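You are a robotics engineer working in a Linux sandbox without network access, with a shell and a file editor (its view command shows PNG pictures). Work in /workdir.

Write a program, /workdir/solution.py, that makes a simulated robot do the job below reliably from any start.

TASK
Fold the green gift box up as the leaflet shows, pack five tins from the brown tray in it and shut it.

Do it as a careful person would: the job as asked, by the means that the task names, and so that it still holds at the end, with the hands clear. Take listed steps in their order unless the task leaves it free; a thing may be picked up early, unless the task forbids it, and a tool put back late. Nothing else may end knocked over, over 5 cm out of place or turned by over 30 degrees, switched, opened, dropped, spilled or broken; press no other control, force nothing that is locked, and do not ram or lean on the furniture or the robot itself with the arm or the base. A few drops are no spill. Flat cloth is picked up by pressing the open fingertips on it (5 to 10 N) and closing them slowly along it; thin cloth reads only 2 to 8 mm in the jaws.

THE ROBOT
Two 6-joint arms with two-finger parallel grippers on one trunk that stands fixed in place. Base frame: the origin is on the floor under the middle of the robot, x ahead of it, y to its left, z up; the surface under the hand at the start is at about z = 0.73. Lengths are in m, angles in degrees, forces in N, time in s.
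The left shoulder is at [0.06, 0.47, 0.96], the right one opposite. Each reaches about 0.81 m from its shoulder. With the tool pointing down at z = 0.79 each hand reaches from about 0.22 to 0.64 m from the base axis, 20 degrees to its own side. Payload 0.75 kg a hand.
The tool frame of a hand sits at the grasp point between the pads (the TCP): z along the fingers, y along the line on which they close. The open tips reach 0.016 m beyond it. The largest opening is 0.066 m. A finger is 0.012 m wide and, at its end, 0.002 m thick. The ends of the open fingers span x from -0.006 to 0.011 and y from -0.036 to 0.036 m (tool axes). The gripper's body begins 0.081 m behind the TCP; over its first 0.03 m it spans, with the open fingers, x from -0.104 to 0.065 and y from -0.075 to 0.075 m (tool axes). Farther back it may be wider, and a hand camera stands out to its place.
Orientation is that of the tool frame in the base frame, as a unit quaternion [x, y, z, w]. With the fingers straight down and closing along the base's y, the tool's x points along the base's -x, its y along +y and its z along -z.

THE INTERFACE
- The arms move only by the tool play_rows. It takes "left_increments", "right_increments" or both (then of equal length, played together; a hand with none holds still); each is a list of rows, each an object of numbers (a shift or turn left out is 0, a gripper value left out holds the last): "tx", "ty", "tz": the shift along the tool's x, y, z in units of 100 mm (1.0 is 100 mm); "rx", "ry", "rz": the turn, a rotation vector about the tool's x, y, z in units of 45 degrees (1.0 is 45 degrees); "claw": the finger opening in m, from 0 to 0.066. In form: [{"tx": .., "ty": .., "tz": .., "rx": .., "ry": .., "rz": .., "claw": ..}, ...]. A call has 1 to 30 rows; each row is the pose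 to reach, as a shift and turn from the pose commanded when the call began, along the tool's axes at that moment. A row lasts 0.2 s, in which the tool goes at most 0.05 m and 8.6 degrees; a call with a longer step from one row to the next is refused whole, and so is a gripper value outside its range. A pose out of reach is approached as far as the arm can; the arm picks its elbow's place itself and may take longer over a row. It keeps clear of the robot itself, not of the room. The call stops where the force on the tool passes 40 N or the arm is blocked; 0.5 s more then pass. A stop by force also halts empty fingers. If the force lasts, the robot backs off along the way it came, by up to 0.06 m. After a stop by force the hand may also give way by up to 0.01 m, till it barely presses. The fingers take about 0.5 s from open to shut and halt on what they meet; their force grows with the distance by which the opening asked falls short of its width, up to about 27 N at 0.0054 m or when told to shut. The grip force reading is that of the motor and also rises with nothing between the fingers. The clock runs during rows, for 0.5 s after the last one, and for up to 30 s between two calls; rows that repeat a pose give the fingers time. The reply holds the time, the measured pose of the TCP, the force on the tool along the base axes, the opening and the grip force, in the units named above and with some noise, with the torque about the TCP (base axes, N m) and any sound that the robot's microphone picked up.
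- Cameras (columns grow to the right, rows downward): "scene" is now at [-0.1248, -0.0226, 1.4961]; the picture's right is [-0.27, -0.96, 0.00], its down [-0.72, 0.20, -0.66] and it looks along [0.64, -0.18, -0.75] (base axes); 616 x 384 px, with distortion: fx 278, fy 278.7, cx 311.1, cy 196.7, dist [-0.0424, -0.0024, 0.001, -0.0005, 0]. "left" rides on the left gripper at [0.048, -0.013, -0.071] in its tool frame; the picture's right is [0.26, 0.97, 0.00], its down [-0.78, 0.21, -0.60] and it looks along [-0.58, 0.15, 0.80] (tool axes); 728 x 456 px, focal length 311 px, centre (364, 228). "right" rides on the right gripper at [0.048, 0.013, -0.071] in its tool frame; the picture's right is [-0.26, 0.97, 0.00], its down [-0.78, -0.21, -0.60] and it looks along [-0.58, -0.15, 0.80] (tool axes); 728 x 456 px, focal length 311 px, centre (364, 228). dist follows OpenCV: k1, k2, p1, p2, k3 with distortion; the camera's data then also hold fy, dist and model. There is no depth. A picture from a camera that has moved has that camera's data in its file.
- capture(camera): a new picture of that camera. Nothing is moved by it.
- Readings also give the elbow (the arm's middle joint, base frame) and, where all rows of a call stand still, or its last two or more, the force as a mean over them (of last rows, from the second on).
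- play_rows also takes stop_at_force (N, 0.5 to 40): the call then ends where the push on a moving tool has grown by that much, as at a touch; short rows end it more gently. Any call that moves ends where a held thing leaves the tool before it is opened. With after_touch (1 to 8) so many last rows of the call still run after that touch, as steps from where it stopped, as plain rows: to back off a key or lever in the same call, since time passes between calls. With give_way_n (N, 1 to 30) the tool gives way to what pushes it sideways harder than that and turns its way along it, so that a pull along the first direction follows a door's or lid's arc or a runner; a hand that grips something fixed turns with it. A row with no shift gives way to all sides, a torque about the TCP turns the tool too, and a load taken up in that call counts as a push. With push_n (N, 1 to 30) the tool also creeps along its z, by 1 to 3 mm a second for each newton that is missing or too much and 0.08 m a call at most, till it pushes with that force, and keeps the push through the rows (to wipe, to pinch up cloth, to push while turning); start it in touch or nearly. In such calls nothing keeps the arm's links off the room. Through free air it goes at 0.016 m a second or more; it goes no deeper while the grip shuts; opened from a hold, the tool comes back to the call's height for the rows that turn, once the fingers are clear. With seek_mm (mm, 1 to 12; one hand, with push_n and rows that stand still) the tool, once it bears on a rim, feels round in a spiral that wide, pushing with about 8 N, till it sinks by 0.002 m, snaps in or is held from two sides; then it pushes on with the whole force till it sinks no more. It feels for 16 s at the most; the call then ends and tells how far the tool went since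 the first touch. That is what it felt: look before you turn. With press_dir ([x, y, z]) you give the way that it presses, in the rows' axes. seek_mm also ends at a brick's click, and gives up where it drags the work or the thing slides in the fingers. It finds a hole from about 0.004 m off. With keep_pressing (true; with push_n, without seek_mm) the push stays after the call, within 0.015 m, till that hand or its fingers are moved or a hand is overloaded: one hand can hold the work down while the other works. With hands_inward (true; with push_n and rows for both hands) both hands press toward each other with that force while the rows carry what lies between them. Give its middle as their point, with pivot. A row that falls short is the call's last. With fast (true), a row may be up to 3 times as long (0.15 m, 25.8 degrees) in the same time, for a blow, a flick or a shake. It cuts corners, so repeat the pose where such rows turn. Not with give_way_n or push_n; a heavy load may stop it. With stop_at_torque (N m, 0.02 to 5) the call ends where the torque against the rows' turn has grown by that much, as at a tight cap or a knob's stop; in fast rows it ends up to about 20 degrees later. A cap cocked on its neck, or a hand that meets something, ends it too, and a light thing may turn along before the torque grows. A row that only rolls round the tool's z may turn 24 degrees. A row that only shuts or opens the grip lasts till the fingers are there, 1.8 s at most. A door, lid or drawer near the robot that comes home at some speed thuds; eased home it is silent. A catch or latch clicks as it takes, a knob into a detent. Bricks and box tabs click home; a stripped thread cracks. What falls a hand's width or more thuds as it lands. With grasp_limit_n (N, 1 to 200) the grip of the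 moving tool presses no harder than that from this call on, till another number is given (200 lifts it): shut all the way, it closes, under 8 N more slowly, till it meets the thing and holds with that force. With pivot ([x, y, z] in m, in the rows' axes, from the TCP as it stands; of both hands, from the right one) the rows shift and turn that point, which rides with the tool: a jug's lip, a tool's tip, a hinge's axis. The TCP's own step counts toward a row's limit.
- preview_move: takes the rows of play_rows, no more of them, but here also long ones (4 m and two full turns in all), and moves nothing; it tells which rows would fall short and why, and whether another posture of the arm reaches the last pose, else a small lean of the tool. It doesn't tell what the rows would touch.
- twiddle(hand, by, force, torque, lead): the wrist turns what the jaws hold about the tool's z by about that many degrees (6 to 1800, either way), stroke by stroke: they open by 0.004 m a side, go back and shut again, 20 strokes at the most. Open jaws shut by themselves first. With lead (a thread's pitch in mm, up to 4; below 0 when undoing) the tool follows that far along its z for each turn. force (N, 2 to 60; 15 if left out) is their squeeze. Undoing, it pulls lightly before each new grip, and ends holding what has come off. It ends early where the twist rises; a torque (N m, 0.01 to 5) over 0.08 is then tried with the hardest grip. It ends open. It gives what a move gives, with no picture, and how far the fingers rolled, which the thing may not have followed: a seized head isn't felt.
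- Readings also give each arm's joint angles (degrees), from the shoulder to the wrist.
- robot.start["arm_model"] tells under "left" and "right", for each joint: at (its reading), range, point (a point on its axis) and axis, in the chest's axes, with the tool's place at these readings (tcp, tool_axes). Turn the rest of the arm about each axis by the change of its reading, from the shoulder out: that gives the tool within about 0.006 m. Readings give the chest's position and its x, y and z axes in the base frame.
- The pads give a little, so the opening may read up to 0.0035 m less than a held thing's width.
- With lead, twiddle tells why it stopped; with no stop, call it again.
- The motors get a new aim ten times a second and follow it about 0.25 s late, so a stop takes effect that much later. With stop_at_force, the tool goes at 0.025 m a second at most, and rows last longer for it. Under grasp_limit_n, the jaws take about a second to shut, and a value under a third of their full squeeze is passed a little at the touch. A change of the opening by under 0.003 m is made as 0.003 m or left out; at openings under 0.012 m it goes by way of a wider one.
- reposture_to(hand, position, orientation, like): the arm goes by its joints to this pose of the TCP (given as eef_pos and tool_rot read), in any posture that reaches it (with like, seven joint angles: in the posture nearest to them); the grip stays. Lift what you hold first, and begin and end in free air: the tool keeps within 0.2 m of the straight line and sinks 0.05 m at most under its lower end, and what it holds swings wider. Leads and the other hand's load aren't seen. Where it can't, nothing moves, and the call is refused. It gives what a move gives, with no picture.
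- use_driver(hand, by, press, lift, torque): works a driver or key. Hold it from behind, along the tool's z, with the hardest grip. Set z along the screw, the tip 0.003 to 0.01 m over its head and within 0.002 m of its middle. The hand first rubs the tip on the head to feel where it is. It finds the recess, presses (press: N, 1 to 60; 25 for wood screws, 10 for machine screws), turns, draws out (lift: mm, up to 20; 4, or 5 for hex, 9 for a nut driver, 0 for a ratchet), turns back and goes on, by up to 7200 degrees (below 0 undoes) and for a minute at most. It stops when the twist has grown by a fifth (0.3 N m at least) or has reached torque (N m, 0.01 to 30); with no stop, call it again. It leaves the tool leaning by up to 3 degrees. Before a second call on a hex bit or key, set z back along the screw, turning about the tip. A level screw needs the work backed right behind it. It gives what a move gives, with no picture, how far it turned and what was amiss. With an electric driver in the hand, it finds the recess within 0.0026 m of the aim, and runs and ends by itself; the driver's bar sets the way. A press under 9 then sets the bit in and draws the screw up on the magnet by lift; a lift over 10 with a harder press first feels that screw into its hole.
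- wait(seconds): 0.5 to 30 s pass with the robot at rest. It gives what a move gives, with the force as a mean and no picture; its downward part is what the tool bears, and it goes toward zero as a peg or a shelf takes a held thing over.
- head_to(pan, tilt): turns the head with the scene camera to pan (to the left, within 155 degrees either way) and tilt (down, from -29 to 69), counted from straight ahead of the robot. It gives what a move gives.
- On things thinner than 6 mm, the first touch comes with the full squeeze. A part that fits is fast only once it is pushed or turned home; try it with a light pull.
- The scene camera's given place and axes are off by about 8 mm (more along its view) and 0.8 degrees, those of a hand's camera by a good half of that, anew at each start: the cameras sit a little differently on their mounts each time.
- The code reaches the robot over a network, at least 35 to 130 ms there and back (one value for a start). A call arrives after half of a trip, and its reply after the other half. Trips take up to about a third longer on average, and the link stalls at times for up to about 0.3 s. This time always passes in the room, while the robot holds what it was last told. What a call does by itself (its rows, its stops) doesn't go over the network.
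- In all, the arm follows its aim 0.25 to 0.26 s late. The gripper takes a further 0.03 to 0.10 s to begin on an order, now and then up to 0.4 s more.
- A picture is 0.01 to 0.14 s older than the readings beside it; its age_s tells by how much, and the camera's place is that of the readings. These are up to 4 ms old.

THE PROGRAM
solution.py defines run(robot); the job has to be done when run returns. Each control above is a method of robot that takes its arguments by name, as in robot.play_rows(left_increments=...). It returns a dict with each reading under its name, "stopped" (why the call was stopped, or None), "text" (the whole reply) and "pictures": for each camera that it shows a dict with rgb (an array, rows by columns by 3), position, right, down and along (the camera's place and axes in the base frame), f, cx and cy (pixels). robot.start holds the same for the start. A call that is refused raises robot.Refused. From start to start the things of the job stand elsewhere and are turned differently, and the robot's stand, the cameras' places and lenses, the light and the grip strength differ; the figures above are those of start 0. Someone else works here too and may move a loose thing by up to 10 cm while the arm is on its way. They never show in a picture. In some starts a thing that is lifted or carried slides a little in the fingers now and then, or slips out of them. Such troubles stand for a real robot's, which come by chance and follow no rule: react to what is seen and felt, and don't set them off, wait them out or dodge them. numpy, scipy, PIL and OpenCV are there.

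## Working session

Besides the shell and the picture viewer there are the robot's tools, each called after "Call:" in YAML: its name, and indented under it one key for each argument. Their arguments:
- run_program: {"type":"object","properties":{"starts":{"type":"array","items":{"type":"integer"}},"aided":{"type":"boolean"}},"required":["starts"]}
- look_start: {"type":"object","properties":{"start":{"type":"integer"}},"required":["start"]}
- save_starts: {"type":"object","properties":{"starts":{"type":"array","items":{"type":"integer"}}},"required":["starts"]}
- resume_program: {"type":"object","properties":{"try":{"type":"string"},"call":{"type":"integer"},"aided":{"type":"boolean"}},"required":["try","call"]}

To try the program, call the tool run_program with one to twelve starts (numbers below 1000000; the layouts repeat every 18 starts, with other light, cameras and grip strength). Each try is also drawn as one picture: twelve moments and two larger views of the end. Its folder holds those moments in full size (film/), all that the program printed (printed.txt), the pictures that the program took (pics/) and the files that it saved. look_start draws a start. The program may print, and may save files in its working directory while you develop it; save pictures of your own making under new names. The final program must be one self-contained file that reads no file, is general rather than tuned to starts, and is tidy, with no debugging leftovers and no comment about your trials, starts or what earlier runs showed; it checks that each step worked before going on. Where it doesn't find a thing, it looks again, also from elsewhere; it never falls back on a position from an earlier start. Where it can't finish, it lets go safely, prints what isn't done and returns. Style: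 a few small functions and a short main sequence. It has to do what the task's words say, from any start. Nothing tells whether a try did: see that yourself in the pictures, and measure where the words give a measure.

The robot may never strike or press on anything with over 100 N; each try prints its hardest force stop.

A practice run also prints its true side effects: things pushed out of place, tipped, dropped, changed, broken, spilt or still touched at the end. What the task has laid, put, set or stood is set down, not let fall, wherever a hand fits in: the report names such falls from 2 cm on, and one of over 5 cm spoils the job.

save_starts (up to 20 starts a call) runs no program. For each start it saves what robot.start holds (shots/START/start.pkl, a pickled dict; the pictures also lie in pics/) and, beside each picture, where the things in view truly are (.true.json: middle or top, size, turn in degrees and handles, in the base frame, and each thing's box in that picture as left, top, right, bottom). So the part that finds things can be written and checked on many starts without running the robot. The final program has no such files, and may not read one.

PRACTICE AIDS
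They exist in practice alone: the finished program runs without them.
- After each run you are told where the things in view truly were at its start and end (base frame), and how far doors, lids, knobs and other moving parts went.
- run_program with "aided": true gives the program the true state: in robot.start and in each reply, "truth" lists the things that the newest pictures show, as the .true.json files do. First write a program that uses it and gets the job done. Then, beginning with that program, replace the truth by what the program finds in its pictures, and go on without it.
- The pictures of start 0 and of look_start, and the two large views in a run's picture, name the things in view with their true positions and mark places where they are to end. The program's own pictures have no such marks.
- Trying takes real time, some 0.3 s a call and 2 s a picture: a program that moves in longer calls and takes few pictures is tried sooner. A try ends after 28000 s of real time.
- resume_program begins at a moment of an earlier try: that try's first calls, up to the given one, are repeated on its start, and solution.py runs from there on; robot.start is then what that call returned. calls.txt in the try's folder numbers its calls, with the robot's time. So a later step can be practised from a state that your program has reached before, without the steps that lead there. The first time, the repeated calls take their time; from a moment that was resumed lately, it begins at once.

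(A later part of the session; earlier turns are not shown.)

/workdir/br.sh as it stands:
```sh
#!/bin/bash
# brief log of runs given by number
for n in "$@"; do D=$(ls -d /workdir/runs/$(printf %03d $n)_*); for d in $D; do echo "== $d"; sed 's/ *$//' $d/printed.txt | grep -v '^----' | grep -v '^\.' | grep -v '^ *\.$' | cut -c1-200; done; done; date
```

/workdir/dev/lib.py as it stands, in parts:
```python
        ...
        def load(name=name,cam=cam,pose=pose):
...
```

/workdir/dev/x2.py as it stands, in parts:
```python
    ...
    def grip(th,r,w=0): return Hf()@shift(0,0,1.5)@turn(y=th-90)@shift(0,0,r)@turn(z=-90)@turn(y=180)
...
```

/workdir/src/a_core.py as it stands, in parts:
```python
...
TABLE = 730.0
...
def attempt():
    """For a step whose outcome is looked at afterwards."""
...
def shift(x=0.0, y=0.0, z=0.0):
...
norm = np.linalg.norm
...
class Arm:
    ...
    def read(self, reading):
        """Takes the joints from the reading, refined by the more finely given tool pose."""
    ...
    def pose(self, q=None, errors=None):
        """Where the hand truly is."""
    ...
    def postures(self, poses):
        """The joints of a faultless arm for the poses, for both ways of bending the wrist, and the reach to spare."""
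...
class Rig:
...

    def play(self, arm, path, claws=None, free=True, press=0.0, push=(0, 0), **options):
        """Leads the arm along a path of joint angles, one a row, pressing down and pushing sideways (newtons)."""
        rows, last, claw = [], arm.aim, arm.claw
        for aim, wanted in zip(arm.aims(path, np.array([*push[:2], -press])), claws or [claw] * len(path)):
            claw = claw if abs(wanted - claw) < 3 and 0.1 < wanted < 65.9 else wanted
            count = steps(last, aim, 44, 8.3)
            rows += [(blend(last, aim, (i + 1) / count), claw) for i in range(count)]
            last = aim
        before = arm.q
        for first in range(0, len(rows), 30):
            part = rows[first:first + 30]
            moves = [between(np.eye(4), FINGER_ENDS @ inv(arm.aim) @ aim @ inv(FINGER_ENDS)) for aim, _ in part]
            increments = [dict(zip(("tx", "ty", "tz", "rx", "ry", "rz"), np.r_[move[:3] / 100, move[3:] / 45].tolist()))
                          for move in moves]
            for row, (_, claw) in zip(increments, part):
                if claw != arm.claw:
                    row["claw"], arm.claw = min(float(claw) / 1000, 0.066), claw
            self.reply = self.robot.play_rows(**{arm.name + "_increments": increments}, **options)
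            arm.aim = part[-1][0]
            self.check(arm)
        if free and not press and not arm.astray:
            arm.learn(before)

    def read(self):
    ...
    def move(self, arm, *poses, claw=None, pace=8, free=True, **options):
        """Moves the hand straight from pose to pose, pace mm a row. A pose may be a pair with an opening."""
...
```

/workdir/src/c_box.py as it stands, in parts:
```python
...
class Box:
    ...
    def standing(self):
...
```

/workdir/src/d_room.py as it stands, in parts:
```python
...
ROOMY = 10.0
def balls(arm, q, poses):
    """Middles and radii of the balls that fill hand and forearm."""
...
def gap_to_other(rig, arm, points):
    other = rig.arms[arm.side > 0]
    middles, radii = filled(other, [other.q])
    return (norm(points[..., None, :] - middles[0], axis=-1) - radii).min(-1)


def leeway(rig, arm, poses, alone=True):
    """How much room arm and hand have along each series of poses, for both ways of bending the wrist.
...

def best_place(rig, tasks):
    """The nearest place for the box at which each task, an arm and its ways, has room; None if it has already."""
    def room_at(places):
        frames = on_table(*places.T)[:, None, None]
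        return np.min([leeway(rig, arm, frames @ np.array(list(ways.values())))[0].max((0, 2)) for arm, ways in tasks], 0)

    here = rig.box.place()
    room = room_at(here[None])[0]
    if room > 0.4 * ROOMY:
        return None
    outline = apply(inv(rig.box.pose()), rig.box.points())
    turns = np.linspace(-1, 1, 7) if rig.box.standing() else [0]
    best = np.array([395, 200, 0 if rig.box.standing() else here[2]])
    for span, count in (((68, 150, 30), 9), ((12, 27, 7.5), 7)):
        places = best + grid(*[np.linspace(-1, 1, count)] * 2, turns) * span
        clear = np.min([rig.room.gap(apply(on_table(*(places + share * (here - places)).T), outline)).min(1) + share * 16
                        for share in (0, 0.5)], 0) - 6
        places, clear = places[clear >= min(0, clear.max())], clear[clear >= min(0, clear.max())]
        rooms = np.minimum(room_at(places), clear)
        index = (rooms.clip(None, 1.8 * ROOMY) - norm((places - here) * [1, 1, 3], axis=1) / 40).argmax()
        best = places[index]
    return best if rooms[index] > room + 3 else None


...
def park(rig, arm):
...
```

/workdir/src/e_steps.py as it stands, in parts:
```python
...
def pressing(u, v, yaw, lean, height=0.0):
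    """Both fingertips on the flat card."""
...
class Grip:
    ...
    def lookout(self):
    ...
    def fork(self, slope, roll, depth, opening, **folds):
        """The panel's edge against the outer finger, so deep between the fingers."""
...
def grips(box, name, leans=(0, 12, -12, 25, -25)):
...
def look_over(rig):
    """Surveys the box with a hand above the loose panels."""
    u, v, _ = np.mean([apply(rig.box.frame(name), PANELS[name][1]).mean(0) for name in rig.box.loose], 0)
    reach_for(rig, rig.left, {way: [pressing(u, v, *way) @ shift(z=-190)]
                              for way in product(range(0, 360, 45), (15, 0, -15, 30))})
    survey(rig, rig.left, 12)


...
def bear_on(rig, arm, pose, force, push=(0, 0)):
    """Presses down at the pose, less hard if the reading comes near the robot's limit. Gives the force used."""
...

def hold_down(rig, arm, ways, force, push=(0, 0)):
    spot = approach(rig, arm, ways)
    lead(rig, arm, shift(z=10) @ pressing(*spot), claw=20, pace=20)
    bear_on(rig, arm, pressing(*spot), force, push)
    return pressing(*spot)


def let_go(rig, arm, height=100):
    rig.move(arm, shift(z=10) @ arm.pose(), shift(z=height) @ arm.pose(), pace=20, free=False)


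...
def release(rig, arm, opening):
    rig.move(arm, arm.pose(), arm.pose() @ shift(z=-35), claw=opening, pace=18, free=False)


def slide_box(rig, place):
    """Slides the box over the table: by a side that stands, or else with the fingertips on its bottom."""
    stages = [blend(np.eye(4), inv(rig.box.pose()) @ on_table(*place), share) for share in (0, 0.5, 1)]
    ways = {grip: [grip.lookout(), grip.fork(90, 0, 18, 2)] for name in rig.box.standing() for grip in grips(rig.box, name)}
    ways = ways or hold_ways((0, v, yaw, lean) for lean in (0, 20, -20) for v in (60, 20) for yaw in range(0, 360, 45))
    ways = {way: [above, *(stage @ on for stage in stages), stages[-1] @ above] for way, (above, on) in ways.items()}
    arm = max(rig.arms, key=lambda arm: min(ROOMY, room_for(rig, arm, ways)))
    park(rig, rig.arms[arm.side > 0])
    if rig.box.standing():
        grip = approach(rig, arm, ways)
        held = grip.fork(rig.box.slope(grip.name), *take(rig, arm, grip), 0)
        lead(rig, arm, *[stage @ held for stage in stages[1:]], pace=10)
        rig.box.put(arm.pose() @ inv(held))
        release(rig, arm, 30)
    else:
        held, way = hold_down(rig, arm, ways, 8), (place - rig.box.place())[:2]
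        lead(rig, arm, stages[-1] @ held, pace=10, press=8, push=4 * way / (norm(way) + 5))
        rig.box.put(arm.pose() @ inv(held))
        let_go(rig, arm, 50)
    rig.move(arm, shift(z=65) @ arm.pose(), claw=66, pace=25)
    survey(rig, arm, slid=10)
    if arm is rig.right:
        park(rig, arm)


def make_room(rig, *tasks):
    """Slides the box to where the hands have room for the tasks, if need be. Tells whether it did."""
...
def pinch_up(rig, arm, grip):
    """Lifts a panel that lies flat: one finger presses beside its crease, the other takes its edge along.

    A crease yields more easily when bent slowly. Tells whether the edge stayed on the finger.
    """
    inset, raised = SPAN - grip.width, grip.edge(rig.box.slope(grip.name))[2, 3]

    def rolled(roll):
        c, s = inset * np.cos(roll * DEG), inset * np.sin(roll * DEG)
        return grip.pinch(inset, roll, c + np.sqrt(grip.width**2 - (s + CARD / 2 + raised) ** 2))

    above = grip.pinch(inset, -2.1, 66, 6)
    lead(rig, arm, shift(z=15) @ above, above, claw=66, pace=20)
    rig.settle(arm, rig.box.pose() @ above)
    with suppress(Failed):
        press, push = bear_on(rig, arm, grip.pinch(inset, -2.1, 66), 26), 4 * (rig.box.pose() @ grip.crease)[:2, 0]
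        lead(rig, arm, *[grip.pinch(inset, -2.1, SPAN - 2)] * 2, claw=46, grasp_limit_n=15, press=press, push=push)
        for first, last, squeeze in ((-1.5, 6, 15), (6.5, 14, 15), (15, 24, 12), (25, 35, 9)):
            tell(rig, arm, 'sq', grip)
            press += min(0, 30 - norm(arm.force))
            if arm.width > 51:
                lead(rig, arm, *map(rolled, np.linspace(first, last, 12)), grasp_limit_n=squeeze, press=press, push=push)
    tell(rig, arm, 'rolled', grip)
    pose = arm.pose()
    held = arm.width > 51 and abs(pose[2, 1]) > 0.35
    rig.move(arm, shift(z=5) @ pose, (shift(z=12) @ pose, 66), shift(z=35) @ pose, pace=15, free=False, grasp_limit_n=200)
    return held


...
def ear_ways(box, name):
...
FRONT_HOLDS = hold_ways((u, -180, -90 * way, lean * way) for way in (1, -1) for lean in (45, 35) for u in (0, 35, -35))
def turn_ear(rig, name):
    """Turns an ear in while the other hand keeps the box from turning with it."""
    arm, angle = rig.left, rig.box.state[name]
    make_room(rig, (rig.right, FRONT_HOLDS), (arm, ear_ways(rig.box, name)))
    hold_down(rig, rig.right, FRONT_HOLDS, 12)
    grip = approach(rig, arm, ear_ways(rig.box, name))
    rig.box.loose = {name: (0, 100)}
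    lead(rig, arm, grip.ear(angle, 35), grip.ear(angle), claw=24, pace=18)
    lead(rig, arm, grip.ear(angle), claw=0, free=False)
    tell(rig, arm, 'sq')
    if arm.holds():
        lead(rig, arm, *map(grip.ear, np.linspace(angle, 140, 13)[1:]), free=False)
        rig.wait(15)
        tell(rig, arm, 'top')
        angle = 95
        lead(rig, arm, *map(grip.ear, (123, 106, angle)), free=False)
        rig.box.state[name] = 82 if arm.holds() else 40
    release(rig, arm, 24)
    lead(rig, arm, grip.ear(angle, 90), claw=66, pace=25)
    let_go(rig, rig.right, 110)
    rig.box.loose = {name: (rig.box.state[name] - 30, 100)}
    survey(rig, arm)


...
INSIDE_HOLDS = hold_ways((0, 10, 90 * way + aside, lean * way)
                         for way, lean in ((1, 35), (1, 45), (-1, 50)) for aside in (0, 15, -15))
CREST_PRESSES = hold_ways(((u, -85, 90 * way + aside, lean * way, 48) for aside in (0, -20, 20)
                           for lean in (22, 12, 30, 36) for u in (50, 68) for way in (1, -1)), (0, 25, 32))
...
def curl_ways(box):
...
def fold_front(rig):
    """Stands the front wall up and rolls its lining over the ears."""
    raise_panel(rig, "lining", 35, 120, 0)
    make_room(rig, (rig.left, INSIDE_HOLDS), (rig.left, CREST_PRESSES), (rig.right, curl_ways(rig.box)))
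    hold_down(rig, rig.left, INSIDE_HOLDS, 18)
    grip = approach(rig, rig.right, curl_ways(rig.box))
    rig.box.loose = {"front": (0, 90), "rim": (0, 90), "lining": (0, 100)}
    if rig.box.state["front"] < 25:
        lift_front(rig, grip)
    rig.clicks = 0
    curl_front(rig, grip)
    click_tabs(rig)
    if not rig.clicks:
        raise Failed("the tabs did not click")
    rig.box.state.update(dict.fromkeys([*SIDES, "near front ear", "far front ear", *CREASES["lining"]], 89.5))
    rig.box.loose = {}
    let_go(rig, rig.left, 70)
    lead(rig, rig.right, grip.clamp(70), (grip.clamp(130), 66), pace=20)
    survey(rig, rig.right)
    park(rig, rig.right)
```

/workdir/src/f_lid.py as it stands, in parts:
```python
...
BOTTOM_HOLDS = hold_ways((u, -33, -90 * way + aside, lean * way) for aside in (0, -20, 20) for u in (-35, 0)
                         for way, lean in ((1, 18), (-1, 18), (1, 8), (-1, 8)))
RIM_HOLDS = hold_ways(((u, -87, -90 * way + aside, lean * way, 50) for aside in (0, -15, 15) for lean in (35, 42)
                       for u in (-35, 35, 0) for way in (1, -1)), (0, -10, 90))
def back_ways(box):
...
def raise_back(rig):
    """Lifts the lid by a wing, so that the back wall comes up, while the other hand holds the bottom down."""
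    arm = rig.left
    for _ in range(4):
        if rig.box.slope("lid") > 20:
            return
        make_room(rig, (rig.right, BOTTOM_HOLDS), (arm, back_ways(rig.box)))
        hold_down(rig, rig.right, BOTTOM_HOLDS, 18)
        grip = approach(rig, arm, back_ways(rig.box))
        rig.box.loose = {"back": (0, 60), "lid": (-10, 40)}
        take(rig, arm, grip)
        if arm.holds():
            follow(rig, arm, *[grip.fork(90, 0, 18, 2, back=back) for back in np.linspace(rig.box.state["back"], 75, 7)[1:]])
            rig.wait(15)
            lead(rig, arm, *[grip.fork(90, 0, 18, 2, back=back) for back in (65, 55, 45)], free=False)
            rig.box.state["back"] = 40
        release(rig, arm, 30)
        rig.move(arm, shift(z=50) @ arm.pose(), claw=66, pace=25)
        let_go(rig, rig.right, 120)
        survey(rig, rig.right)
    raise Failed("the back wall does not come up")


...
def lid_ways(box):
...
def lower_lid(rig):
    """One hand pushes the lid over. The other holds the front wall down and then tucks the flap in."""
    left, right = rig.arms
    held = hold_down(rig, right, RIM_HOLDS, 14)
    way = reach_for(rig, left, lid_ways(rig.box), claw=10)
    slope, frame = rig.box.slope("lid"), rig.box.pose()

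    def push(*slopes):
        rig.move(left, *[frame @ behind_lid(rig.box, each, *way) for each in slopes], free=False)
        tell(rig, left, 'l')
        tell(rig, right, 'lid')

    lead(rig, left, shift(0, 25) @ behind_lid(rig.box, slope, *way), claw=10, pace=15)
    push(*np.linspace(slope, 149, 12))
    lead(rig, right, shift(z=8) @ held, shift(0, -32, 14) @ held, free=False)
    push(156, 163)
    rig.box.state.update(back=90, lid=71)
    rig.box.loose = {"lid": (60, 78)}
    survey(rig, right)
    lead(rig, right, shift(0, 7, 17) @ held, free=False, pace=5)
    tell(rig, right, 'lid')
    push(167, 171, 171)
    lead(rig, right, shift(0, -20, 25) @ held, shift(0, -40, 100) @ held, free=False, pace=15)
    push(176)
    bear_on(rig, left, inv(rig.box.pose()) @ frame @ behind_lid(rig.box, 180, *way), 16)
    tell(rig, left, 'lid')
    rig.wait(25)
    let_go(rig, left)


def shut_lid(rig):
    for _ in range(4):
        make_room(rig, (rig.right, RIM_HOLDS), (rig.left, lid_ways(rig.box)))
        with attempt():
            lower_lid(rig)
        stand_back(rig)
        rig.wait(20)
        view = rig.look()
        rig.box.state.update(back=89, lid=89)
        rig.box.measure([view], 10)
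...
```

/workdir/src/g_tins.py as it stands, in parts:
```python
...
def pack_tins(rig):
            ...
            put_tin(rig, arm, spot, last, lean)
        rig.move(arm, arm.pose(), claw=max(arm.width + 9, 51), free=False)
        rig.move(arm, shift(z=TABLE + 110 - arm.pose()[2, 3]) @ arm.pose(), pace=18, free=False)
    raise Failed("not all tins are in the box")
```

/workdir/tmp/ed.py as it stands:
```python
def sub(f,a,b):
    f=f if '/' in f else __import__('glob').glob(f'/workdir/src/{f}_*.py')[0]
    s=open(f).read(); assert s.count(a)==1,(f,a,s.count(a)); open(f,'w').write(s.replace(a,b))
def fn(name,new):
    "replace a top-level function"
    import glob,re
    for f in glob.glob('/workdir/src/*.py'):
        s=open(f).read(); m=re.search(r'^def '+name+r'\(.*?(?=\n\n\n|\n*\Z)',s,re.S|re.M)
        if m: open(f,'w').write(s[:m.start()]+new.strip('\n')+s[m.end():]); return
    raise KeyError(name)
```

Call:
run_program:
  starts: [3,10,12]
  aided: true

```text
start 3: the program ran to its end; ended at 581 s after 336 calls; force stops 0; side effects: none; picture: runs/054_start3/film.png
truly, at the start (base frame, m): green gift box middle [0.41, 0.059, 0.731], turned -3.0 degrees; tin middle [0.452, -0.301, 0.749], turned 127.0 degrees; green gift box inside top [0.41, 0.061, 0.733], turned -3.0 degrees; tin middle [0.509, -0.257, 0.749], turned 77.0 degrees; tin middle [0.395, -0.344, 0.749], turned 177.0 degrees; tin middle [0.443, -0.23, 0.749], turned 102.0 degrees; tin middle [0.386, -0.273, 0.749], turned 152.0 degrees; green gift box left side middle [0.299, 0.066, 0.731], turned to 0.0 degrees (shut 90.0, open 0.0); green gift box left front ear middle [0.292, -0.052, 0.731], turned to -0.0 degrees (shut 90.0, open 0.0); green gift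 box left back ear middle [0.306, 0.182, 0.731], turned to 0.0 degrees (shut 90.0, open 0.0); green gift box front wall middle [0.403, -0.058, 0.731], turned to -0.0 degrees (shut 90.0, open 0.0); green gift box back wall middle [0.417, 0.175, 0.731], turned to -0.0 degrees (shut 90.0, open 0.0); brown tray middle [0.433, -0.276, 0.737], turned 127.0 degrees; green gift box wall top middle [0.401, -0.086, 0.731], turned to -0.0 degrees (shut 90.0, open 0.0); green gift box right side middle [0.522, 0.052, 0.731], turned to 0.0 degrees (shut 90.0, open 0.0); green gift box inner wall middle [0.4, -0.114, 0.731], turned to 0.0 degrees (shut 90.0, open 0.0)
truly, at the end (base frame, m): green gift box middle [0.332, 0.272, 0.732], turned 3.0 degrees; tin middle [0.452, -0.301, 0.749], turned 127.0 degrees; green gift box inside top [0.332, 0.273, 0.733], turned 3.0 degrees; tin middle [0.509, -0.257, 0.749], turned 77.0 degrees; tin middle [0.395, -0.344, 0.749], turned 177.0 degrees; tin middle [0.443, -0.23, 0.749], turned 102.0 degrees; tin middle [0.386, -0.273, 0.749], turned 152.0 degrees; green gift box lid flap middle [0.315, 0.606, 0.732], turned to 0.0 degrees (shut 90.0, open 0.0); green gift box lid middle [0.321, 0.5, 0.731], turned to 0.0 degrees (shut 90.0, open 0.0); green gift box right lid wing middle [0.422, 0.508, 0.732], turned to 0.2 degrees (shut 90.0, open 0.0); green gift box left lid wing middle [0.219, 0.498, 0.732], turned to 0.4 degrees (shut 90.0, open 0.0); green gift box right back ear middle [0.39, 0.366, 0.761], turned to 83.8 degrees (shut 90.0, open 0.0); green gift box left back ear middle [0.264, 0.36, 0.761], turned to 82.7 degrees (shut 90.0, open 0.0); green gift box back wall middle [0.326, 0.388, 0.732], turned to 0.0 degrees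 (shut 90.0, open 0.0); yellow t-shirt middle [0.583, 0.635, 0.741], its own corners (two of the hem, then the upper outer ends) [[0.693, 0.663, 0.743], [0.692, 0.587, 0.738], [0.613, 0.569, 0.739], [0.613, 0.698, 0.741]], the middle of its top edge [0.695, 0.64, 0.739], 28% lying open; brown tray middle [0.433, -0.276, 0.737], turned 127.0 degrees
truly, parts that move: green gift box left side turns from 90 (shut) to 0 (open) degrees: 0 at the start, 0 to 135.8 on the way, 79.4 at the end; green gift box left front ear turns from 90 (shut) to 0 (open) degrees: -0 at the start, -1.8 to 139.9 on the way, 82.8 at the end; green gift box left back ear turns from 90 (shut) to 0 (open) degrees: 0 at the start, -1.9 to 139.5 on the way, 82.7 at the end; green gift box front wall turns from 90 (shut) to 0 (open) degrees: -0 at the start, -1.5 to 0.5 on the way, -0 at the end; green gift box back wall turns from 90 (shut) to 0 (open) degrees: -0 at the start, -0.9 to 0.4 on the way, 0 at the end; green gift box wall top turns from 90 (shut) to 0 (open) degrees: -0 at the start, -0.1 to 14.7 on the way, 0 at the end; green gift box right side turns from 90 (shut) to 0 (open) degrees: 0 at the start, 0 to 135.1 on the way, 80.2 at the end; green gift box inner wall turns from 90 (shut) to 0 (open) degrees: 0 at the start, -0.1 to 28.6 on the way, 9 at the end
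                                                                                                                                                                                                                                                                                                                                                                                                                                                                                                                                                                                                                                                                                                                                                                                                                                                                                                                                                                                                                                                                                                                                                                                                                                                                                                                                                                                                                                                                                                                                                                                                                                                                                                                                                                                                                                                                                                                                                                                                                                                                                                                                                                                                                                                                                                                                                                                                                                                                                                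                                                                                                  .

start 10: the program ran to its end; ended at 402 s after 237 calls; force stops 0; side effects: none; picture: runs/054_start10/film.png
truly, at the start (base frame, m): green gift box middle [0.364, 0.171, 0.731], turned 5.0 degrees; tin middle [0.504, -0.222, 0.749], turned -66.0 degrees; green gift box inside top [0.364, 0.173, 0.733], turned 5.0 degrees; tin middle [0.375, -0.159, 0.749], turned -166.0 degrees; tin middle [0.38, -0.23, 0.749], turned -141.0 degrees; tin middle [0.444, -0.262, 0.749], turned -91.0 degrees; tin middle [0.44, -0.191, 0.749], turned -116.0 degrees; brown tray middle [0.426, -0.218, 0.737], turned -116.0 degrees; green gift box front wall middle [0.373, 0.055, 0.731], turned to -0.0 degrees (shut 90.0, open 0.0); green gift box wall top middle [0.375, 0.026, 0.731], turned to -0.0 degrees (shut 90.0, open 0.0); green gift box left front ear middle [0.262, 0.045, 0.731], turned to -0.0 degrees (shut 90.0, open 0.0); green gift box left side middle [0.252, 0.162, 0.731], turned to 0.0 degrees (shut 90.0, open 0.0); green gift box inner wall middle [0.377, -0.002, 0.731], turned to 0.0 degrees (shut 90.0, open 0.0); green gift box right front ear middle [0.484, 0.063, 0.731], turned to -0.0 degrees (shut 90.0, open 0.0); green gift box right side middle [0.475, 0.18, 0.731], turned to 0.0 degrees (shut 90.0, open 0.0); green gift box back wall middle [0.354, 0.287, 0.731], turned to -0.0 degrees (shut 90.0, open 0.0)
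truly, at the end (base frame, m): green gift box middle [0.434, 0.171, 0.732], turned 0.0 degrees; tin middle [0.504, -0.222, 0.749], turned -66.0 degrees; green gift box inside top [0.434, 0.173, 0.733], turned 0.0 degrees; tin middle [0.375, -0.159, 0.749], turned -166.0 degrees; tin middle [0.38, -0.23, 0.749], turned -141.0 degrees; tin middle [0.444, -0.262, 0.749], turned -91.0 degrees; tin middle [0.44, -0.191, 0.749], turned -116.0 degrees; green gift box lid flap middle [0.435, 0.506, 0.732], turned to 0.0 degrees (shut 90.0, open 0.0); green gift box left lid wing middle [0.333, 0.403, 0.732], turned to 0.7 degrees (shut 90.0, open 0.0); green gift box lid middle [0.435, 0.4, 0.731], turned to 0.0 degrees (shut 90.0, open 0.0); green gift box right lid wing middle [0.536, 0.403, 0.732], turned to 0.6 degrees (shut 90.0, open 0.0); yellow t-shirt middle [0.583, 0.685, 0.741], its own corners (two of the hem, then the upper outer ends) [[0.693, 0.713, 0.743], [0.692, 0.637, 0.738], [0.613, 0.619, 0.739], [0.612, 0.748, 0.741]], the middle of its top edge [0.695, 0.69, 0.739], 28% lying open; green gift box left back ear middle [0.372, 0.263, 0.761], turned to 83.4 degrees (shut 90.0, open 0.0); green gift box back wall middle [0.435, 0.288, 0.731], turned to -0.0 degrees (shut 90.0, open 0.0); green gift box right back ear middle [0.526, 0.287, 0.756], turned to -1.2 degrees (shut 90.0, open 0.0)
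truly, parts that move: green gift box front wall turns from 90 (shut) to 0 (open) degrees: -0 at the start, -0 to 0.8 on the way, 0 at the end; green gift box wall top turns from 90 (shut) to 0 (open) degrees: -0 at the start, -0.1 to -0 on the way, -0 at the end; green gift box left front ear turns from 90 (shut) to 0 (open) degrees: -0 at the start, -2.1 to 0.7 on the way, -1.2 at the end; green gift box left side turns from 90 (shut) to 0 (open) degrees: 0 at the start, 0 to 136 on the way, 81 at the end; green gift box inner wall turns from 90 (shut) to 0 (open) degrees: 0 at the start, 0 to 0.1 on the way, 0 at the end; green gift box right front ear turns from 90 (shut) to 0 (open) degrees: -0 at the start, -1.2 to -0 on the way, -1.1 at the end; green gift box right side turns from 90 (shut) to 0 (open) degrees: 0 at the start, 0 to 135.2 on the way, 79.2 at the end; green gift box back wall turns from 90 (shut) to 0 (open) degrees: -0 at the start, -0.9 to 0.5 on the way, -0 at the end
                                                                                                                                                                                                                                                                                                                                                                                                                                                                                                                                                                                                                                                                                                                                                                                                                                                                                                                                                                                                                                                                                                                                                                                                                                                                                                                                                                                                                                              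                                                                                                                                                                                                                                                                                                                                                                                                                                                                                                                                                                                                                                                                                                                                                                                                                                                                                                                                                                                                                                                                                                                                                    .

start 12: the program ran to its end; ended at 128 s after 88 calls; force stops 1, the hardest at 40 N; side effects: none; picture: runs/054_start12/film.png
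truly, at the start (base frame, m): green gift box middle [0.374, 0.223, 0.731], turned -5.0 degrees; tin middle [0.414, -0.204, 0.749], turned 0.0 degrees; green gift box inside top [0.374, 0.224, 0.733], turned -5.0 degrees; tin middle [0.304, -0.11, 0.749], turned 100.0 degrees; tin middle [0.372, -0.086, 0.749], turned 75.0 degrees; tin middle [0.359, -0.157, 0.749], turned 50.0 degrees; tin middle [0.426, -0.133, 0.749], turned 25.0 degrees; brown tray middle [0.379, -0.133, 0.737], turned 50.0 degrees; green gift box front wall middle [0.363, 0.106, 0.731], turned to -0.0 degrees (shut 90.0, open 0.0); green gift box wall top middle [0.361, 0.078, 0.731], turned to -0.0 degrees (shut 90.0, open 0.0); green gift box inner wall middle [0.358, 0.05, 0.731], turned to 0.0 degrees (shut 90.0, open 0.0); green gift box left front ear middle [0.252, 0.116, 0.731], turned to -0.0 degrees (shut 90.0, open 0.0); green gift box right front ear middle [0.474, 0.096, 0.731], turned to -0.0 degrees (shut 90.0, open 0.0); green gift box left side middle [0.262, 0.233, 0.731], turned to 0.0 degrees (shut 90.0, open 0.0); green gift box right side middle [0.485, 0.213, 0.731], turned to 0.0 degrees (shut 90.0, open 0.0); green gift box back wall middle [0.384, 0.339, 0.731], turned to -0.0 degrees (shut 90.0, open 0.0)
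truly, at the end (base frame, m): green gift box middle [0.357, 0.224, 0.732], turned -5.0 degrees; tin middle [0.414, -0.204, 0.749], turned 0.0 degrees; green gift box inside top [0.358, 0.226, 0.733], turned -5.0 degrees; tin middle [0.304, -0.11, 0.749], turned 100.0 degrees; tin middle [0.372, -0.086, 0.749], turned 75.0 degrees; tin middle [0.359, -0.157, 0.749], turned 50.0 degrees; tin middle [0.426, -0.133, 0.749], turned 25.0 degrees; green gift box lid flap middle [0.385, 0.558, 0.732], turned to 0.0 degrees (shut 90.0, open 0.0); green gift box left lid wing middle [0.275, 0.464, 0.732], turned to 0.0 degrees (shut 90.0, open 0.0); green gift box lid middle [0.376, 0.452, 0.731], turned to 0.0 degrees (shut 90.0, open 0.0); green gift box right lid wing middle [0.478, 0.447, 0.732], turned to 0.0 degrees (shut 90.0, open 0.0); green gift box back wall middle [0.367, 0.341, 0.731], turned to -0.0 degrees (shut 90.0, open 0.0); green gift box left back ear middle [0.256, 0.349, 0.732], turned to 0.0 degrees (shut 90.0, open 0.0); green gift box right back ear middle [0.477, 0.331, 0.739], turned to 0.0 degrees (shut 90.0, open 0.0)
truly, parts that move: green gift box front wall turns from 90 (shut) to 0 (open) degrees: -0 at the start, -0 to 0.2 on the way, 0.2 at the end; green gift box wall top turns from 90 (shut) to 0 (open) degrees: -0 at the start, -0 to -0 on the way, -0 at the end; green gift box inner wall turns from 90 (shut) to 0 (open) degrees: 0 at the start, 0 to 0 on the way, 0 at the end; green gift box left front ear turns from 90 (shut) to 0 (open) degrees: -0 at the start, -0 to -0 on the way, -0 at the end; green gift box right front ear turns from 90 (shut) to 0 (open) degrees: -0 at the start, -0 to -0 on the way, 0 at the end; green gift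 box left side turns from 90 (shut) to 0 (open) degrees: 0 at the start, 0 to 0 on the way, 0 at the end; green gift box right side turns from 90 (shut) to 0 (open) degrees: 0 at the start, 0 to 46.4 on the way, 18.5 at the end; green gift box back wall turns from 90 (shut) to 0 (open) degrees: -0 at the start, -0 to -0 on the way, -0 at the end
                                                                                                                                                                                                                                                                                                                                                                                                                                                                                                                                                                                                                                                                                                                                                                                                                                                                                                                                                                                                                                                                                                                                                                                                                                                                                                                                                                                                                                                                                                                                                                                                                                                                                                                                                                                                                                                                                                                                                                                                                                                                                                                                    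                                                                                                                                                                                                                                                                                                                                                                                                                                                              .
```

```bash
cd /workdir && ls -ld --time-style=full-iso runs/05[4-9]* && ./br.sh 54 55 56
```

```text
drwxr-xr-x 4 agent agent 4096 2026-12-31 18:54:53.779328318 +0000 runs/054_start10
drwxr-xr-x 4 agent agent 4096 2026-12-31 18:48:28.819312081 +0000 runs/054_start12
drwxr-xr-x 4 agent agent 4096 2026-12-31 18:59:41.535340455 +0000 runs/054_start3
== /workdir/runs/054_start10
left [112, 177, 190, 204, 133, 126, 110, 106, 133, 194] 1.3
right [112, 193, 250, 266, 293, 291, 221, 187, 151, 148] 0.7
MARK ready call 64 t 92.7
 83 see [333. 170.   5.] far side=16/16
 95 see [332. 169.   5.] far side=68/68
 104 see [330. 168.   5.] far side=80/80
SLIDE [329.7 168.1   5.3] -> [366.  275.   37.5]
 133 see [377. 282.  39.] near side=11/17
 142 see [353. 262.  40.] err [0.1 2.9 0.1] mis [0.1 0.2] near side=66/66
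 154 see [354. 260.  39.] near side=82/81
MARK sides call 154 t 272.7
SLIDE [353.7 259.9  39.4] -> [424.  171.5   0. ]
 170 see [426. 175.   1.] err [-0.1  3.   0.2] mis [0.1 0.2]
 180 see [426. 174.   1.] near back ear=80/83
Setback: the left hand has no room
186 back [0.437, 0.173, 0.732] 1.0 0 LBE=83 LFE=-1 LS=81 RBE=-1 RFE=-1
Setback: the left hand has no room
203 back [0.437, 0.172, 0.732] 0.0 0 LBE=83 LFE=-1 LS=81 RFE=-1 RS=79
Setback: the left hand has no room
217 back [0.436, 0.172, 0.732] 0.0 0 LBE=83 LFE=-1 LS=81 RFE=-1 RS=79
Setback: the left hand has no room
231 back [0.435, 0.172, 0.732] 0.0 0 LBE=83 LFE=-1 LS=81 RFE=-1 RS=79
NOT DONE turning the ears in
237 end [0.434, 0.171, 0.732] 0.0 0 LBE=83 LLW=1 RBE=-1 RLW=1
== /workdir/runs/054_start12
left [112, 204, 192, 224, 142, 137, 146, 143, 132, 185] 1.0
right [112, 222, 259, 288, 323, 322, 269, 206, 188, 202] 2.0
MARK ready call 64 t 91.4
Setback: the left arm: stopped in row 2 (left hand): the force on the tool passed its limit at 40 N (the readings are from after the stop); the commanded pose is now the measured one
83 back [0.36, 0.224, 0.731] -5.0 0 RS=18
EXC run:1729 > experiment:1791 > carry_out:1660 > look_over:1004 > reach_for:985 > choose:1776 > choose:804 > leeway:794 > _amin:47 ValueError: zero-size array to reduction operation minimum which has
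== /workdir/runs/054_start3
left [112, 191, 170, 206, 113, 123, 139, 122, 115, 188] 2.1
right [112, 136, 259, 269, 272, 357, 251, 205, 178, 194] 1.9
MARK ready call 64 t 90.4
SLIDE [397.2  43.6  -4.1] -> [395.  152.   -4.1]
 92 see [420. 135.  -5.] near side=16/17
SLIDE [419.7 135.5  -4.8] -> [391.  152.   -4.8]
 117 see [383. 153.  -5.] near side=66/67
 128 see [386. 153.  -5.] near side=81/81
SLIDE [386.5 152.6  -4.8] -> [327.  171.5  15. ]
 138 see [333. 171.  14.] err [ 2.9 -0.3  0.4] mis [0.3 0.2]
 157 see [322. 168.  14.] err [ 1.9 -2.8  0.6] mis [0.1 0.1] far side=11/14
 173 see [306. 167.  15.] far side=23/25
 186 see [306. 166.  15.] far side=80/80
MARK sides call 186 t 307.0
SLIDE [305.5 166.1  14.7] -> [407.   59.   -7.5]
   !! 190 left hand out of reach, approached as far as the arm can: row 4 (row 4: the arm would meet the robot's body; short by 0.018 m and 3.0 degrees)
Setback: the left arm fell short
193 back [0.317, 0.183, 0.732] 16.0 0 LFE=-1 LS=80 RBE=-1 RFE=-1 RS=80
SLIDE [306.6 166.4  14.7] -> [369.  50. -10.]
 233 see [369.  54.  -9.] near back ear=84/83
SLIDE [369.1  54.2  -9.2] -> [383. 125.   0.]
 264 see [384. 126.  -0.] near front ear=84/83
SLIDE [384.1 126.   -0.1] -> [315.  237.5   5. ]
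 287 see [318. 238.   5.] err [3.4 0.2 0.2] mis [0.1 0.2]
 297 see [317. 237.   5.] err [ 3.  -0.9 -0. ] mis [0.4 0.1] far front ear=80/83
 303 see [318. 239.   5.] err [ 2.5  0.4 -0.3] mis [0.2 0.1]
 313 see [319. 238.   4.] far back ear=84/84
MARK ears call 315 t 550.0
 318 see [320. 238.   4.] err [ 2.6 -0.4  0.3] mis [0.1 0.1]
Setback: the left arm: stopped in row 1 (left hand): the held thing left the tool; the commanded pose is now the measured one
331 back [0.332, 0.27, 0.732] 3.0 0 IW=9 LBE=83 LFE=83 LS=79 RBE=84 RFE=94 RS=83
EXC run:1729 > experiment:1791 > carry_out:1660 > look_over:1004 > reach_for:985 > choose:1776 > choose:804 > leeway:794 > _amin:47 ValueError: zero-size array to reduction operation minimum which has
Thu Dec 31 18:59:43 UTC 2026ls: cannot access '/workdir/runs/055_*': No such file or directory
ls: cannot access '/workdir/runs/056_*': No such file or directory
```

```bash
cd /workdir && P(){ sed 's/ *$//' runs/054_start$1/printed.txt | cut -c1-150; }; P 12 | sed -n 4,14p; echo; P 10 | grep -E "sq|rolled|choose" | head -24; echo; P 3 | grep -E "sq|rolled| in | roll " ; cat tmp/tr.py
```

```text
. choose left 14  room 12.0 [10. 65. 60.]
. 67 see [371. 221.  -5.]
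.  75 sq     [[-50.0, 1.3], [13.5, 3.5]] w 63.5 g 12.7 F [16 -4 22]
.  76 sq     [[-47.4, 9.6], [15.2, 3.3]] w 62.9 g 15.2 F [17 -5 21]
.  77 sq     [[-43.7, 18.2], [16.4, 3.6]] w 61.9 g 16.1 F [16 -6 21]
.  78 sq     [[-38.7, 28.0], [16.4, 3.9]] w 60.2 g 11.4 F [12 -3 25]
.  79 rolled [[-31.7, 36.9], [16.5, 4.2]] w 58.3 g 7.0 F [ 6  0 25]
Setback: the left arm: stopped in row 2 (left hand): the force on the tool passed its limit at 40 N (the readings are from after the stop); the comman
83 back [0.36, 0.224, 0.731] -5.0 0 RS=18
EXC run:1729 > experiment:1791 > carry_out:1660 > look_over:1004 > reach_for:985 > choose:1776 > choose:804 > leeway:794 > _amin:47 ValueError: zero-s
                                                                                                                                                      

. choose left 2  room 12.0 [-0. 58. 53.]
.  75 sq     [[-44.4, -0.4], [17.7, 2.6]] w 62.1 g 8.9 F [16 -5 19]
.  76 sq     [[-42.8, 7.8], [18.4, 2.8]] w 61.4 g 15.9 F [15 -5 22]
.  77 sq     [[-39.7, 15.9], [19.7, 2.7]] w 60.8 g 13.0 F [11 -5 22]
.  78 sq     [[-35.3, 26.5], [19.5, 3.2]] w 59.5 g 12.5 F [ 6 -2 24]
.  79 rolled [[-28.9, 34.4], [17.7, 3.3]] w 56.0 g 7.4 F [ 2  5 27]
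. choose left 2  room 14.0 [-0. 56. 51.]
. choose left 2  room 14.0 [-0. 56. 51.]
. choose left 0  room 21.0 [-0. 60. 45.]
. choose left 3  room 19.0 [-0. 51.  9.]
.  125 sq     [[-48.5, 0.6], [13.9, 3.0]] w 62.4 g 13.3 F [-10   0  25]
.  126 sq     [[-47.8, 9.4], [13.7, 3.3]] w 61.8 g 15.1 F [-5 -4 18]
.  127 sq     [[-45.9, 17.4], [13.6, 3.2]] w 61.1 g 12.7 F [-9  0 27]
.  128 sq     [[-41.5, 26.6], [13.6, 3.4]] w 59.8 g 13.3 F [-12   0  29]
.  129 rolled [[-34.7, 35.3], [13.7, 3.6]] w 57.9 g 7.6 F [-14   2  32]
. choose left 3  room 17.0 [-0. 51. 11.]
. choose left 3  room 19.0 [-0. 51.  5.]
. choose left 33  room 25.0 [-0. 51.  6.]
. choose right 11 (-35, -180, 90, -35) room 11.0 [ 39.  41. -71.]
. choose left 0  room 11.0 [   9.   42. -135.]
.  172 sq     [-91, 119, 31, -1, -3, 0] w 1.9 g 33.4 F [-5  3  3]
. choose right 11 (-35, -180, 90, -35) room 11.0 [ 39.  41. -71.]
. choose right 11 (-35, -180, 90, -35) room 11.0 [ 39.  41. -71.]
. choose right 11 (-35, -180, 90, -35) room 11.0 [ 39.  41. -71.]

.  84 sq     [[-49.7, 0.0], [11.6, 2.3]] w 61.4 g 12.3 F [-10   4  28]
.  85 sq     [[-48.9, 8.3], [11.8, 2.4]] w 61.0 g 15.5 F [-12   7  25]
.  86 sq     [[-46.5, 15.9], [12.2, 2.3]] w 60.3 g 12.6 F [-12   8  27]
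.  87 sq     [[-41.4, 25.2], [13.1, 2.5]] w 59.1 g 12.9 F [-12   6  27]
.  88 rolled [[-34.0, 34.1], [14.1, 2.5]] w 57.5 g 8.0 F [-17  10  33]
.  109 in     [[-49.4, 2.1], [-0.9, 9.2]] w 49.0 g 0.1 F [ 3 -3 -4]
.  112 roll   [[10.2, 35.5], [11.5, 34.2]] w 1.8 g 33.0 F [-8  6  4]
.  120 in     [[-20.9, 28.5], [-0.6, 33.4]] w 20.9 g 0.0 F [-1  1  2]
.  122 roll   [[21.1, 23.5], [22.4, 22.3]] w 1.8 g 33.0 F [-8  5  5]
.  132 in     [[-9.0, 31.5], [7.6, 34.2]] w 16.8 g 0.1 F [-4  6  3]
.  149 sq     [[-45.4, -1.4], [15.9, 1.5]] w 61.4 g 12.7 F [10 -2 20]
.  150 sq     [[-44.7, 7.3], [16.1, 1.9]] w 61.0 g 15.8 F [15 -4 20]
.  151 sq     [[-40.0, 15.2], [16.5, 2.2]] w 58.0 g 13.2 F [12 -4 20]
.  152 sq     [[-35.6, 24.6], [16.8, 2.4]] w 57.0 g 9.8 F [ 9 -2 23]
.  153 rolled [[-22.0, 27.9], [16.6, 2.5]] w 46.2 g 0.1 F [ 0  4 29]
.  165 sq     [[-47.1, -1.1], [15.7, 1.7]] w 62.8 g 13.3 F [16 -4 23]
.  166 sq     [[-41.5, 6.9], [17.9, 1.8]] w 59.6 g 13.9 F [14 -5 20]
.  167 sq     [[-38.9, 15.1], [17.9, 2.1]] w 58.2 g 13.3 F [12 -4 21]
.  168 sq     [[-33.7, 23.0], [13.3, 2.9]] w 51.1 g 6.3 F [ 7  0 20]
.  169 rolled [[-26.5, 28.5], [13.0, 2.4]] w 47.4 g 3.1 F [ 7  3 25]
.  177 in     [[-46.4, 2.8], [1.2, 9.6]] w 48.1 g 0.0 F [ 2 -1  4]
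.  180 roll   [[20.6, 26.4], [21.8, 25.1]] w 1.8 g 33.2 F [ 1 -2  4]
.  206 in     [[-8.6, 29.3], [7.9, 32.0]] w 16.8 g 0.0 F [ 0  1 -7]
.  225 sq     [-93, 121, 30, 0, -1, 0] w 1.8 g 33.0 F [-5  7  5]
.  239 in     [[-11.2, 29.1], [5.6, 32.0]] w 17.0 g 0.1 F [-3  5  3]
.  256 sq     [-92, -120, 31, 1, 2, 0] w 1.8 g 32.4 F [-5 10  5]
.  271 in     [[-11.7, 32.0], [5.5, 35.0]] w 17.5 g 0.0 F [ 0  0 -7]
.  289 sq     [92, -121, 29, 0, 1, -2] w 1.8 g 32.9 F [ 6 -5  6]
.  305 sq     [90, 122, 31, 0, 0, 0] w 1.8 g 33.5 F [ 4 -1 10]
.  323 sq     [[-44.5, -1.1], [19.6, 1.6]] w 64.2 g 16.4 F [  7 -17  21]
.  324 sq     [[-42.5, 6.8], [21.0, 1.6]] w 63.7 g 15.5 F [  8 -16  23]
.  325 sq     [[-38.2, 15.7], [23.3, 1.9]] w 63.0 g 12.8 F [  9 -15  23]
.  326 sq     [[-33.8, 26.6], [23.1, 2.3]] w 61.9 g 12.8 F [ 5 -8 28]
.  327 rolled [[-26.8, 33.1], [18.1, 3.0]] w 54.1 g 7.2 F [-5 -6 22]
Setback: the left arm: stopped in row 1 (left hand): the held thing left the tool; the commanded pose is now the measured one
import sys
exec(open('/workdir/dev/lib.py').read())
d=glob.glob(f'/workdir/runs/{sys.argv[1]}*')[0]
for t in pickle.load(open(d+'/trace.pkl','rb')):
    if int(sys.argv[2])<=t['n']<=int(sys.argv[3]): print(t['n'],t['arm'],t['pose'][:3,3],t['q']/DEG,'dq',(t['q']-t['goal'])/DEG,'aim',(t['aimq']-t['goal'])/DEG,t['F'],round(t['w'],1),t['stopped'] or '')
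```

```bash
cd /workdir && python3 tmp/tr.py 054_start12 78 82; python3 tmp/tr.py 054_start3 183 191; python3 tmp/tr.py 054_start3 326 329; sed -n 190,191p runs/054_start3/calls.txt | cut -c1-1200; sed 's/ *$//' runs/054_start3/printed.txt | grep -A4 "SLIDE .305"; python3 - <<'E'
import pickle,numpy as np
np.set_printoptions(suppress=True,linewidth=200,precision=1)
for s in (3,10,12):
    st=pickle.load(open(f'/workdir/runs/054_start{s}/state_ready.pkl','rb'))
    for a in st['arms']: print(s,a['errors'][:6]*57.3,a['errors'][12:])
    print({k:round(v,1) for k,v in list(st['rig']['box'][2]['state'].items())[:3]},st['rig']['head_errors'])
E
```

```text
78 left [473.1 265.1 745.9] [-35.5  34.2 107.   43.2  31.3  17.9] dq [-0.3 -0.   0.2 -0.5 -0.   0.3] aim [-1.2  2.1  2.2 -1.   0.1 -1. ] [11.6, -3.3, 25.1] 60.2 
79 left [469.5 265.3 750.5] [-38.1  32.7 115.1  75.   27.7 -16.8] dq [ 0.2 -0.3  0.3 -1.1 -1.2  1.3] aim [-1.2  2.1  2.2 -1.1 -2.  -1. ] [6.5, 0.2, 25.1] 58.3 
80 left [467.3 265.2 748. ] [-38.2  32.9 115.5  75.9  27.5 -18.1] dq [0. 0. 0. 0. 0. 0.] aim [-0. -0.  0.  0. -0. -0.] [-0.4, 0.7, 2.3] 47.9 stopped in row 2 (left hand): the force on the tool passed its limit at 40 N (the readings are from after the stop); the commanded pose is now the measured one
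183 left [363.6 240.5 797.9] [-39.5  17.8 118.5  12.3  37.3  25.8] dq [-0.   0.  -0.1  0.1  0.6 -0.3] aim [ 0.  -0.8 -0.   0.3  0.4 -0.1] [1.6, -1.6, -7.2] 50.1 
184 left [345.6 261.  846.7] [-33.6  10.1 117.2  -1.5  50.6  42.6] dq [-0.  -0.1  0.2  0.1 -0.   0. ] aim [ 0.1 -0.7 -0.4  0.2  0.4 -0.1] [-0.5, 0.4, -6.3] 66.0 
187 left [241.9 175.9 846.8] [-56.4   8.2 120.1  -0.8  49.4  19.3] dq [ 0.1 -0.2  0.3  0.7 -0.4  0.1] aim [ 0.  -0.7  0.3  0.5 -0.  -0.2] [5.3, -7.8, -2.4] 66.0 
190 left [223.1 149.3 811.8] [-65.7  14.3 120.3   9.5  42.6   2.2] dq [0. 0. 0. 0. 0. 0.] aim [ 0.1  0.6  0.3  0.3  0.1 -0.2] [-1.5, 2.5, 2.8] 17.0 
326 left [343.4  85.6 744.4] [-44.   33.7 107.5 -39.1  24.  -14.9] dq [ 0.4 -0.3  0.8  0.5  0.8  0.5] aim [1.6 1.5 2.3 1.4 0.8 0.3] [5.0, -7.9, 27.8] 61.9 
327 left [342.5  86.5 748. ] [-41.   32.7 114.8 -77.4  21.   24.8] dq [-0.5 -0.3  1.   0.4 -1.3 -0.2] aim [ 1.6  1.6  2.3  1.6 -1.8  0.4] [-5.1, -6.2, 21.5] 54.1 
328 left [341.8  88.4 746. ] [-40.8  32.9 115.  -77.3  21.2  24.7] dq [0. 0. 0. 0. 0. 0.] aim [ 0.  0. -0.  0.  0. -0.] [-0.7, 0.7, 4.4] 45.3 stopped in row 1 (left hand): the held thing left the tool; the commanded pose is now the measured one
190 312.0 s play_rows
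191 312.1 s capture
SLIDE [305.5 166.1  14.7] -> [407.   59.   -7.5]
. choose left 33  room 13.0 [-0. 52. 16.]
. 189 see [307. 166.  15.]
   !! 190 left hand out of reach, approached as far as the arm can: row 4 (row 4: the arm would meet the robot's body; short by 0.018 m and 3.0 degrees)
Setback: the left arm fell short
3 [-0.6 -0.6  0.6  1.9  1.8 -1.8] [ -0.6  -0.1  -0.2 -14.5   0.8  -0.    0.4  -0.6 -10.7   0.1  11.9  -0.2   0.4  -0. ]
3 [ 0.3 -0.2  0.8 -3.7 -1.4 -5.6] [ -1.5  -0.3 -19.2  -6.9   0.7   0.1  -0.4   0.3   0.6   0.8  -3.7   0.    0.1   0.5]
{'x': np.float64(397.2), 'y': np.float64(43.6), 'yaw': np.float64(-4.1)} [-0.   0.5  3.3 -0.5  0.1 -0.1]
10 [ 0.7 -0.6  0.  -2.9  2.  -1.3] [-1.3 -0.6 -7.4  0.  -1.  -0.3  0.3  0.7 -3.9 -0.4 -2.  -0.2 -0.1 -0.1]
10 [ 0.5 -0.1 -0.1 -1.5 -0.8 -0.5] [-0.9 -0.6 -7.  -0.1 -1.2  0.   0.1  0.5  1.1 -1.2 -3.2 -0.3 -0.4 -0.1]
{'x': np.float64(353.4), 'y': np.float64(170.5), 'yaw': np.float64(5.1)} [-0.  -0.4 -1.7 -0.   0.5 -0.4]
12 [-0.1  0.1  0.3  0.3 -1.1  3. ] [-0.8 -0.7 -3.  -1.6  0.5 -0.  -0.3 -0.1 -1.  -2.1  4.2  0.1 -0.   0.2]
12 [ 0.8  0.7 -0.2 -4.9 -1.4  0.8] [ -1.5  -0.  -11.1   2.1  -1.1   0.2  -0.5   0.8   1.2  -3.7  -5.1   0.1  -0.1   0.3]
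{'x': np.float64(369.0), 'y': np.float64(219.5), 'yaw': np.float64(-5.1)} [-0.  -1.5 -7.5 -0.6  0.2 -0.2]
```

```bash
cd /workdir && python3 - <<'E'
exec(open('/workdir/tmp/ed.py').read())
sub('e','''    rig.move(arm, shift(z=5) @ pose, (shift(z=12) @ pose, 66), shift(z=35) @ pose, pace=15, free=False, grasp_limit_n=200)
''','''    withdraw(rig, arm, shift(z=5) @ pose, (shift(z=12) @ pose, 66), (shift(z=20) @ pose, 66))
    withdraw(rig, arm, shift(z=35) @ pose, claw=66, grasp_limit_n=200)
''')
sub('e','''def let_go(rig, arm, height=100):
    rig.move(arm, shift(z=10) @ arm.pose(), shift(z=height) @ arm.pose(), pace=20, free=False)
''','''def withdraw(rig, arm, *poses, **options):
    """Moves the hand away from what it touches, and goes on if the robot stops at that."""
    with attempt():
        return rig.move(arm, *poses, pace=18, free=False, **options)
    rig.move(arm, poses[-1], pace=18, free=False, **options)


def let_go(rig, arm, height=100):
    withdraw(rig, arm, shift(z=10) @ arm.pose(), shift(z=height) @ arm.pose())
''')
sub('e','''    rig.move(arm, arm.pose(), arm.pose() @ shift(z=-35), claw=opening, pace=18, free=False)''','''    withdraw(rig, arm, arm.pose(), arm.pose() @ shift(z=-35), claw=opening)''')
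sub('g','''        rig.move(arm, arm.pose(), claw=max(arm.width + 9, 51), free=False)
        rig.move(arm, shift(z=TABLE + 110 - arm.pose()[2, 3]) @ arm.pose(), pace=18, free=False)
''','''        withdraw(rig, arm, arm.pose(), claw=max(arm.width, 51))
        let_go(rig, arm, TABLE + 110 - arm.pose()[2, 3])
''')
sub('e','''{way: [pressing(u, v, *way) @ shift(z=-190)]
''','''{way: [pressing(u, v, *way) @ shift(z=-190)] * 2
''')
sub('e','''    ways = {grip: [grip.lookout(), grip.fork(90, 0, 18, 2)] for name in rig.box.standing() for grip in grips(rig.box, name)}
''','''    ways = {grip: [grip.lookout(), grip.fork(77, -13, 18, 2)] for name in rig.box.standing() for grip in grips(rig.box, name)}
''')
sub('d','''def best_place(''','''def sparing(rig, arm, holds, ways):
    """Those of the arm's holds that leave the other hand room for one of its ways."""
    rooms, middles = [], []
    for each, series in ((arm, holds), (rig.other(arm), ways)):
        poses = rig.box.pose() @ np.array(list(series.values()))
        rooms.append(leeway(rig, each, poses)[0].max(0))
        places, radii = balls(each, each.postures(poses)[0][0], poses)
        middles.append(places)
    gaps = norm(middles[0][:, -1, None, None, :, None] - middles[1][:, :, None], axis=-1) - radii - radii[:, None]
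    room = np.minimum(np.minimum(gaps.min((2, 3, 4)) - 8, rooms[1]).max(1), rooms[0])
    return {hold: holds[hold] for hold, each in zip(holds, room) if each >= min(room.max() - 2, ROOMY)}


def best_place(''')
fn('room_for','''
def room_for(rig, arm, ways, alone=True):
    return leeway(rig, arm, rig.box.pose() @ np.array(list(ways.values())), alone)[0].max()
''')
sub('d',"    other = rig.arms[arm.side > 0]\n","    other = rig.other(arm)\n")
sub('e',"park(rig, rig.arms[arm.side > 0])","park(rig, rig.other(arm))")
sub('a','''    def play(self, arm,''','''    def other(self, arm):
        return self.arms[arm is self.left]

    def play(self, arm,''')
sub('e','''def hold_down(rig, arm, ways, force, push=(0, 0)):''','''def hold_down(rig, arm, ways, force):''')
sub('e','''    bear_on(rig, arm, pressing(*spot), force, push)
    return pressing(*spot)
''','''    bear_on(rig, arm, pressing(*spot), force)
    return pressing(*spot)


def hold_for(rig, arm, holds, force, ways, *tasks):
    """Holds the box down in such a way that the other hand can work along one of the ways."""
    make_room(rig, (arm, holds), (rig.other(arm), ways), *tasks)
    holds = sparing(rig, arm, holds, ways)
    if room_for(rig, arm, holds, alone=False) < min(ROOMY, room_for(rig, arm, holds)):
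        park(rig, rig.other(arm))
    return hold_down(rig, arm, holds, force)
''')
sub('e','''    make_room(rig, (rig.right, FRONT_HOLDS), (arm, ear_ways(rig.box, name)))
    hold_down(rig, rig.right, FRONT_HOLDS, 12)
''','''    hold_for(rig, rig.right, FRONT_HOLDS, 12, ear_ways(rig.box, name))
''')
sub('e','''    make_room(rig, (rig.left, INSIDE_HOLDS), (rig.left, CREST_PRESSES), (rig.right, curl_ways(rig.box)))
    hold_down(rig, rig.left, INSIDE_HOLDS, 18)
''','''    hold_for(rig, rig.left, INSIDE_HOLDS, 18, curl_ways(rig.box), (rig.left, CREST_PRESSES))
''')
sub('f','''        make_room(rig, (rig.right, BOTTOM_HOLDS), (arm, back_ways(rig.box)))
        hold_down(rig, rig.right, BOTTOM_HOLDS, 18)
''','''        hold_for(rig, rig.right, BOTTOM_HOLDS, 18, back_ways(rig.box))
''')
sub('f','''        make_room(rig, (rig.right, RIM_HOLDS), (rig.left, lid_ways(rig.box)))
''','')
sub('f','held = hold_down(rig, right, RIM_HOLDS, 14)','held = hold_for(rig, right, RIM_HOLDS, 14, lid_ways(rig.box))')
E
python3 mk.py all
```

```text
(no output)
```

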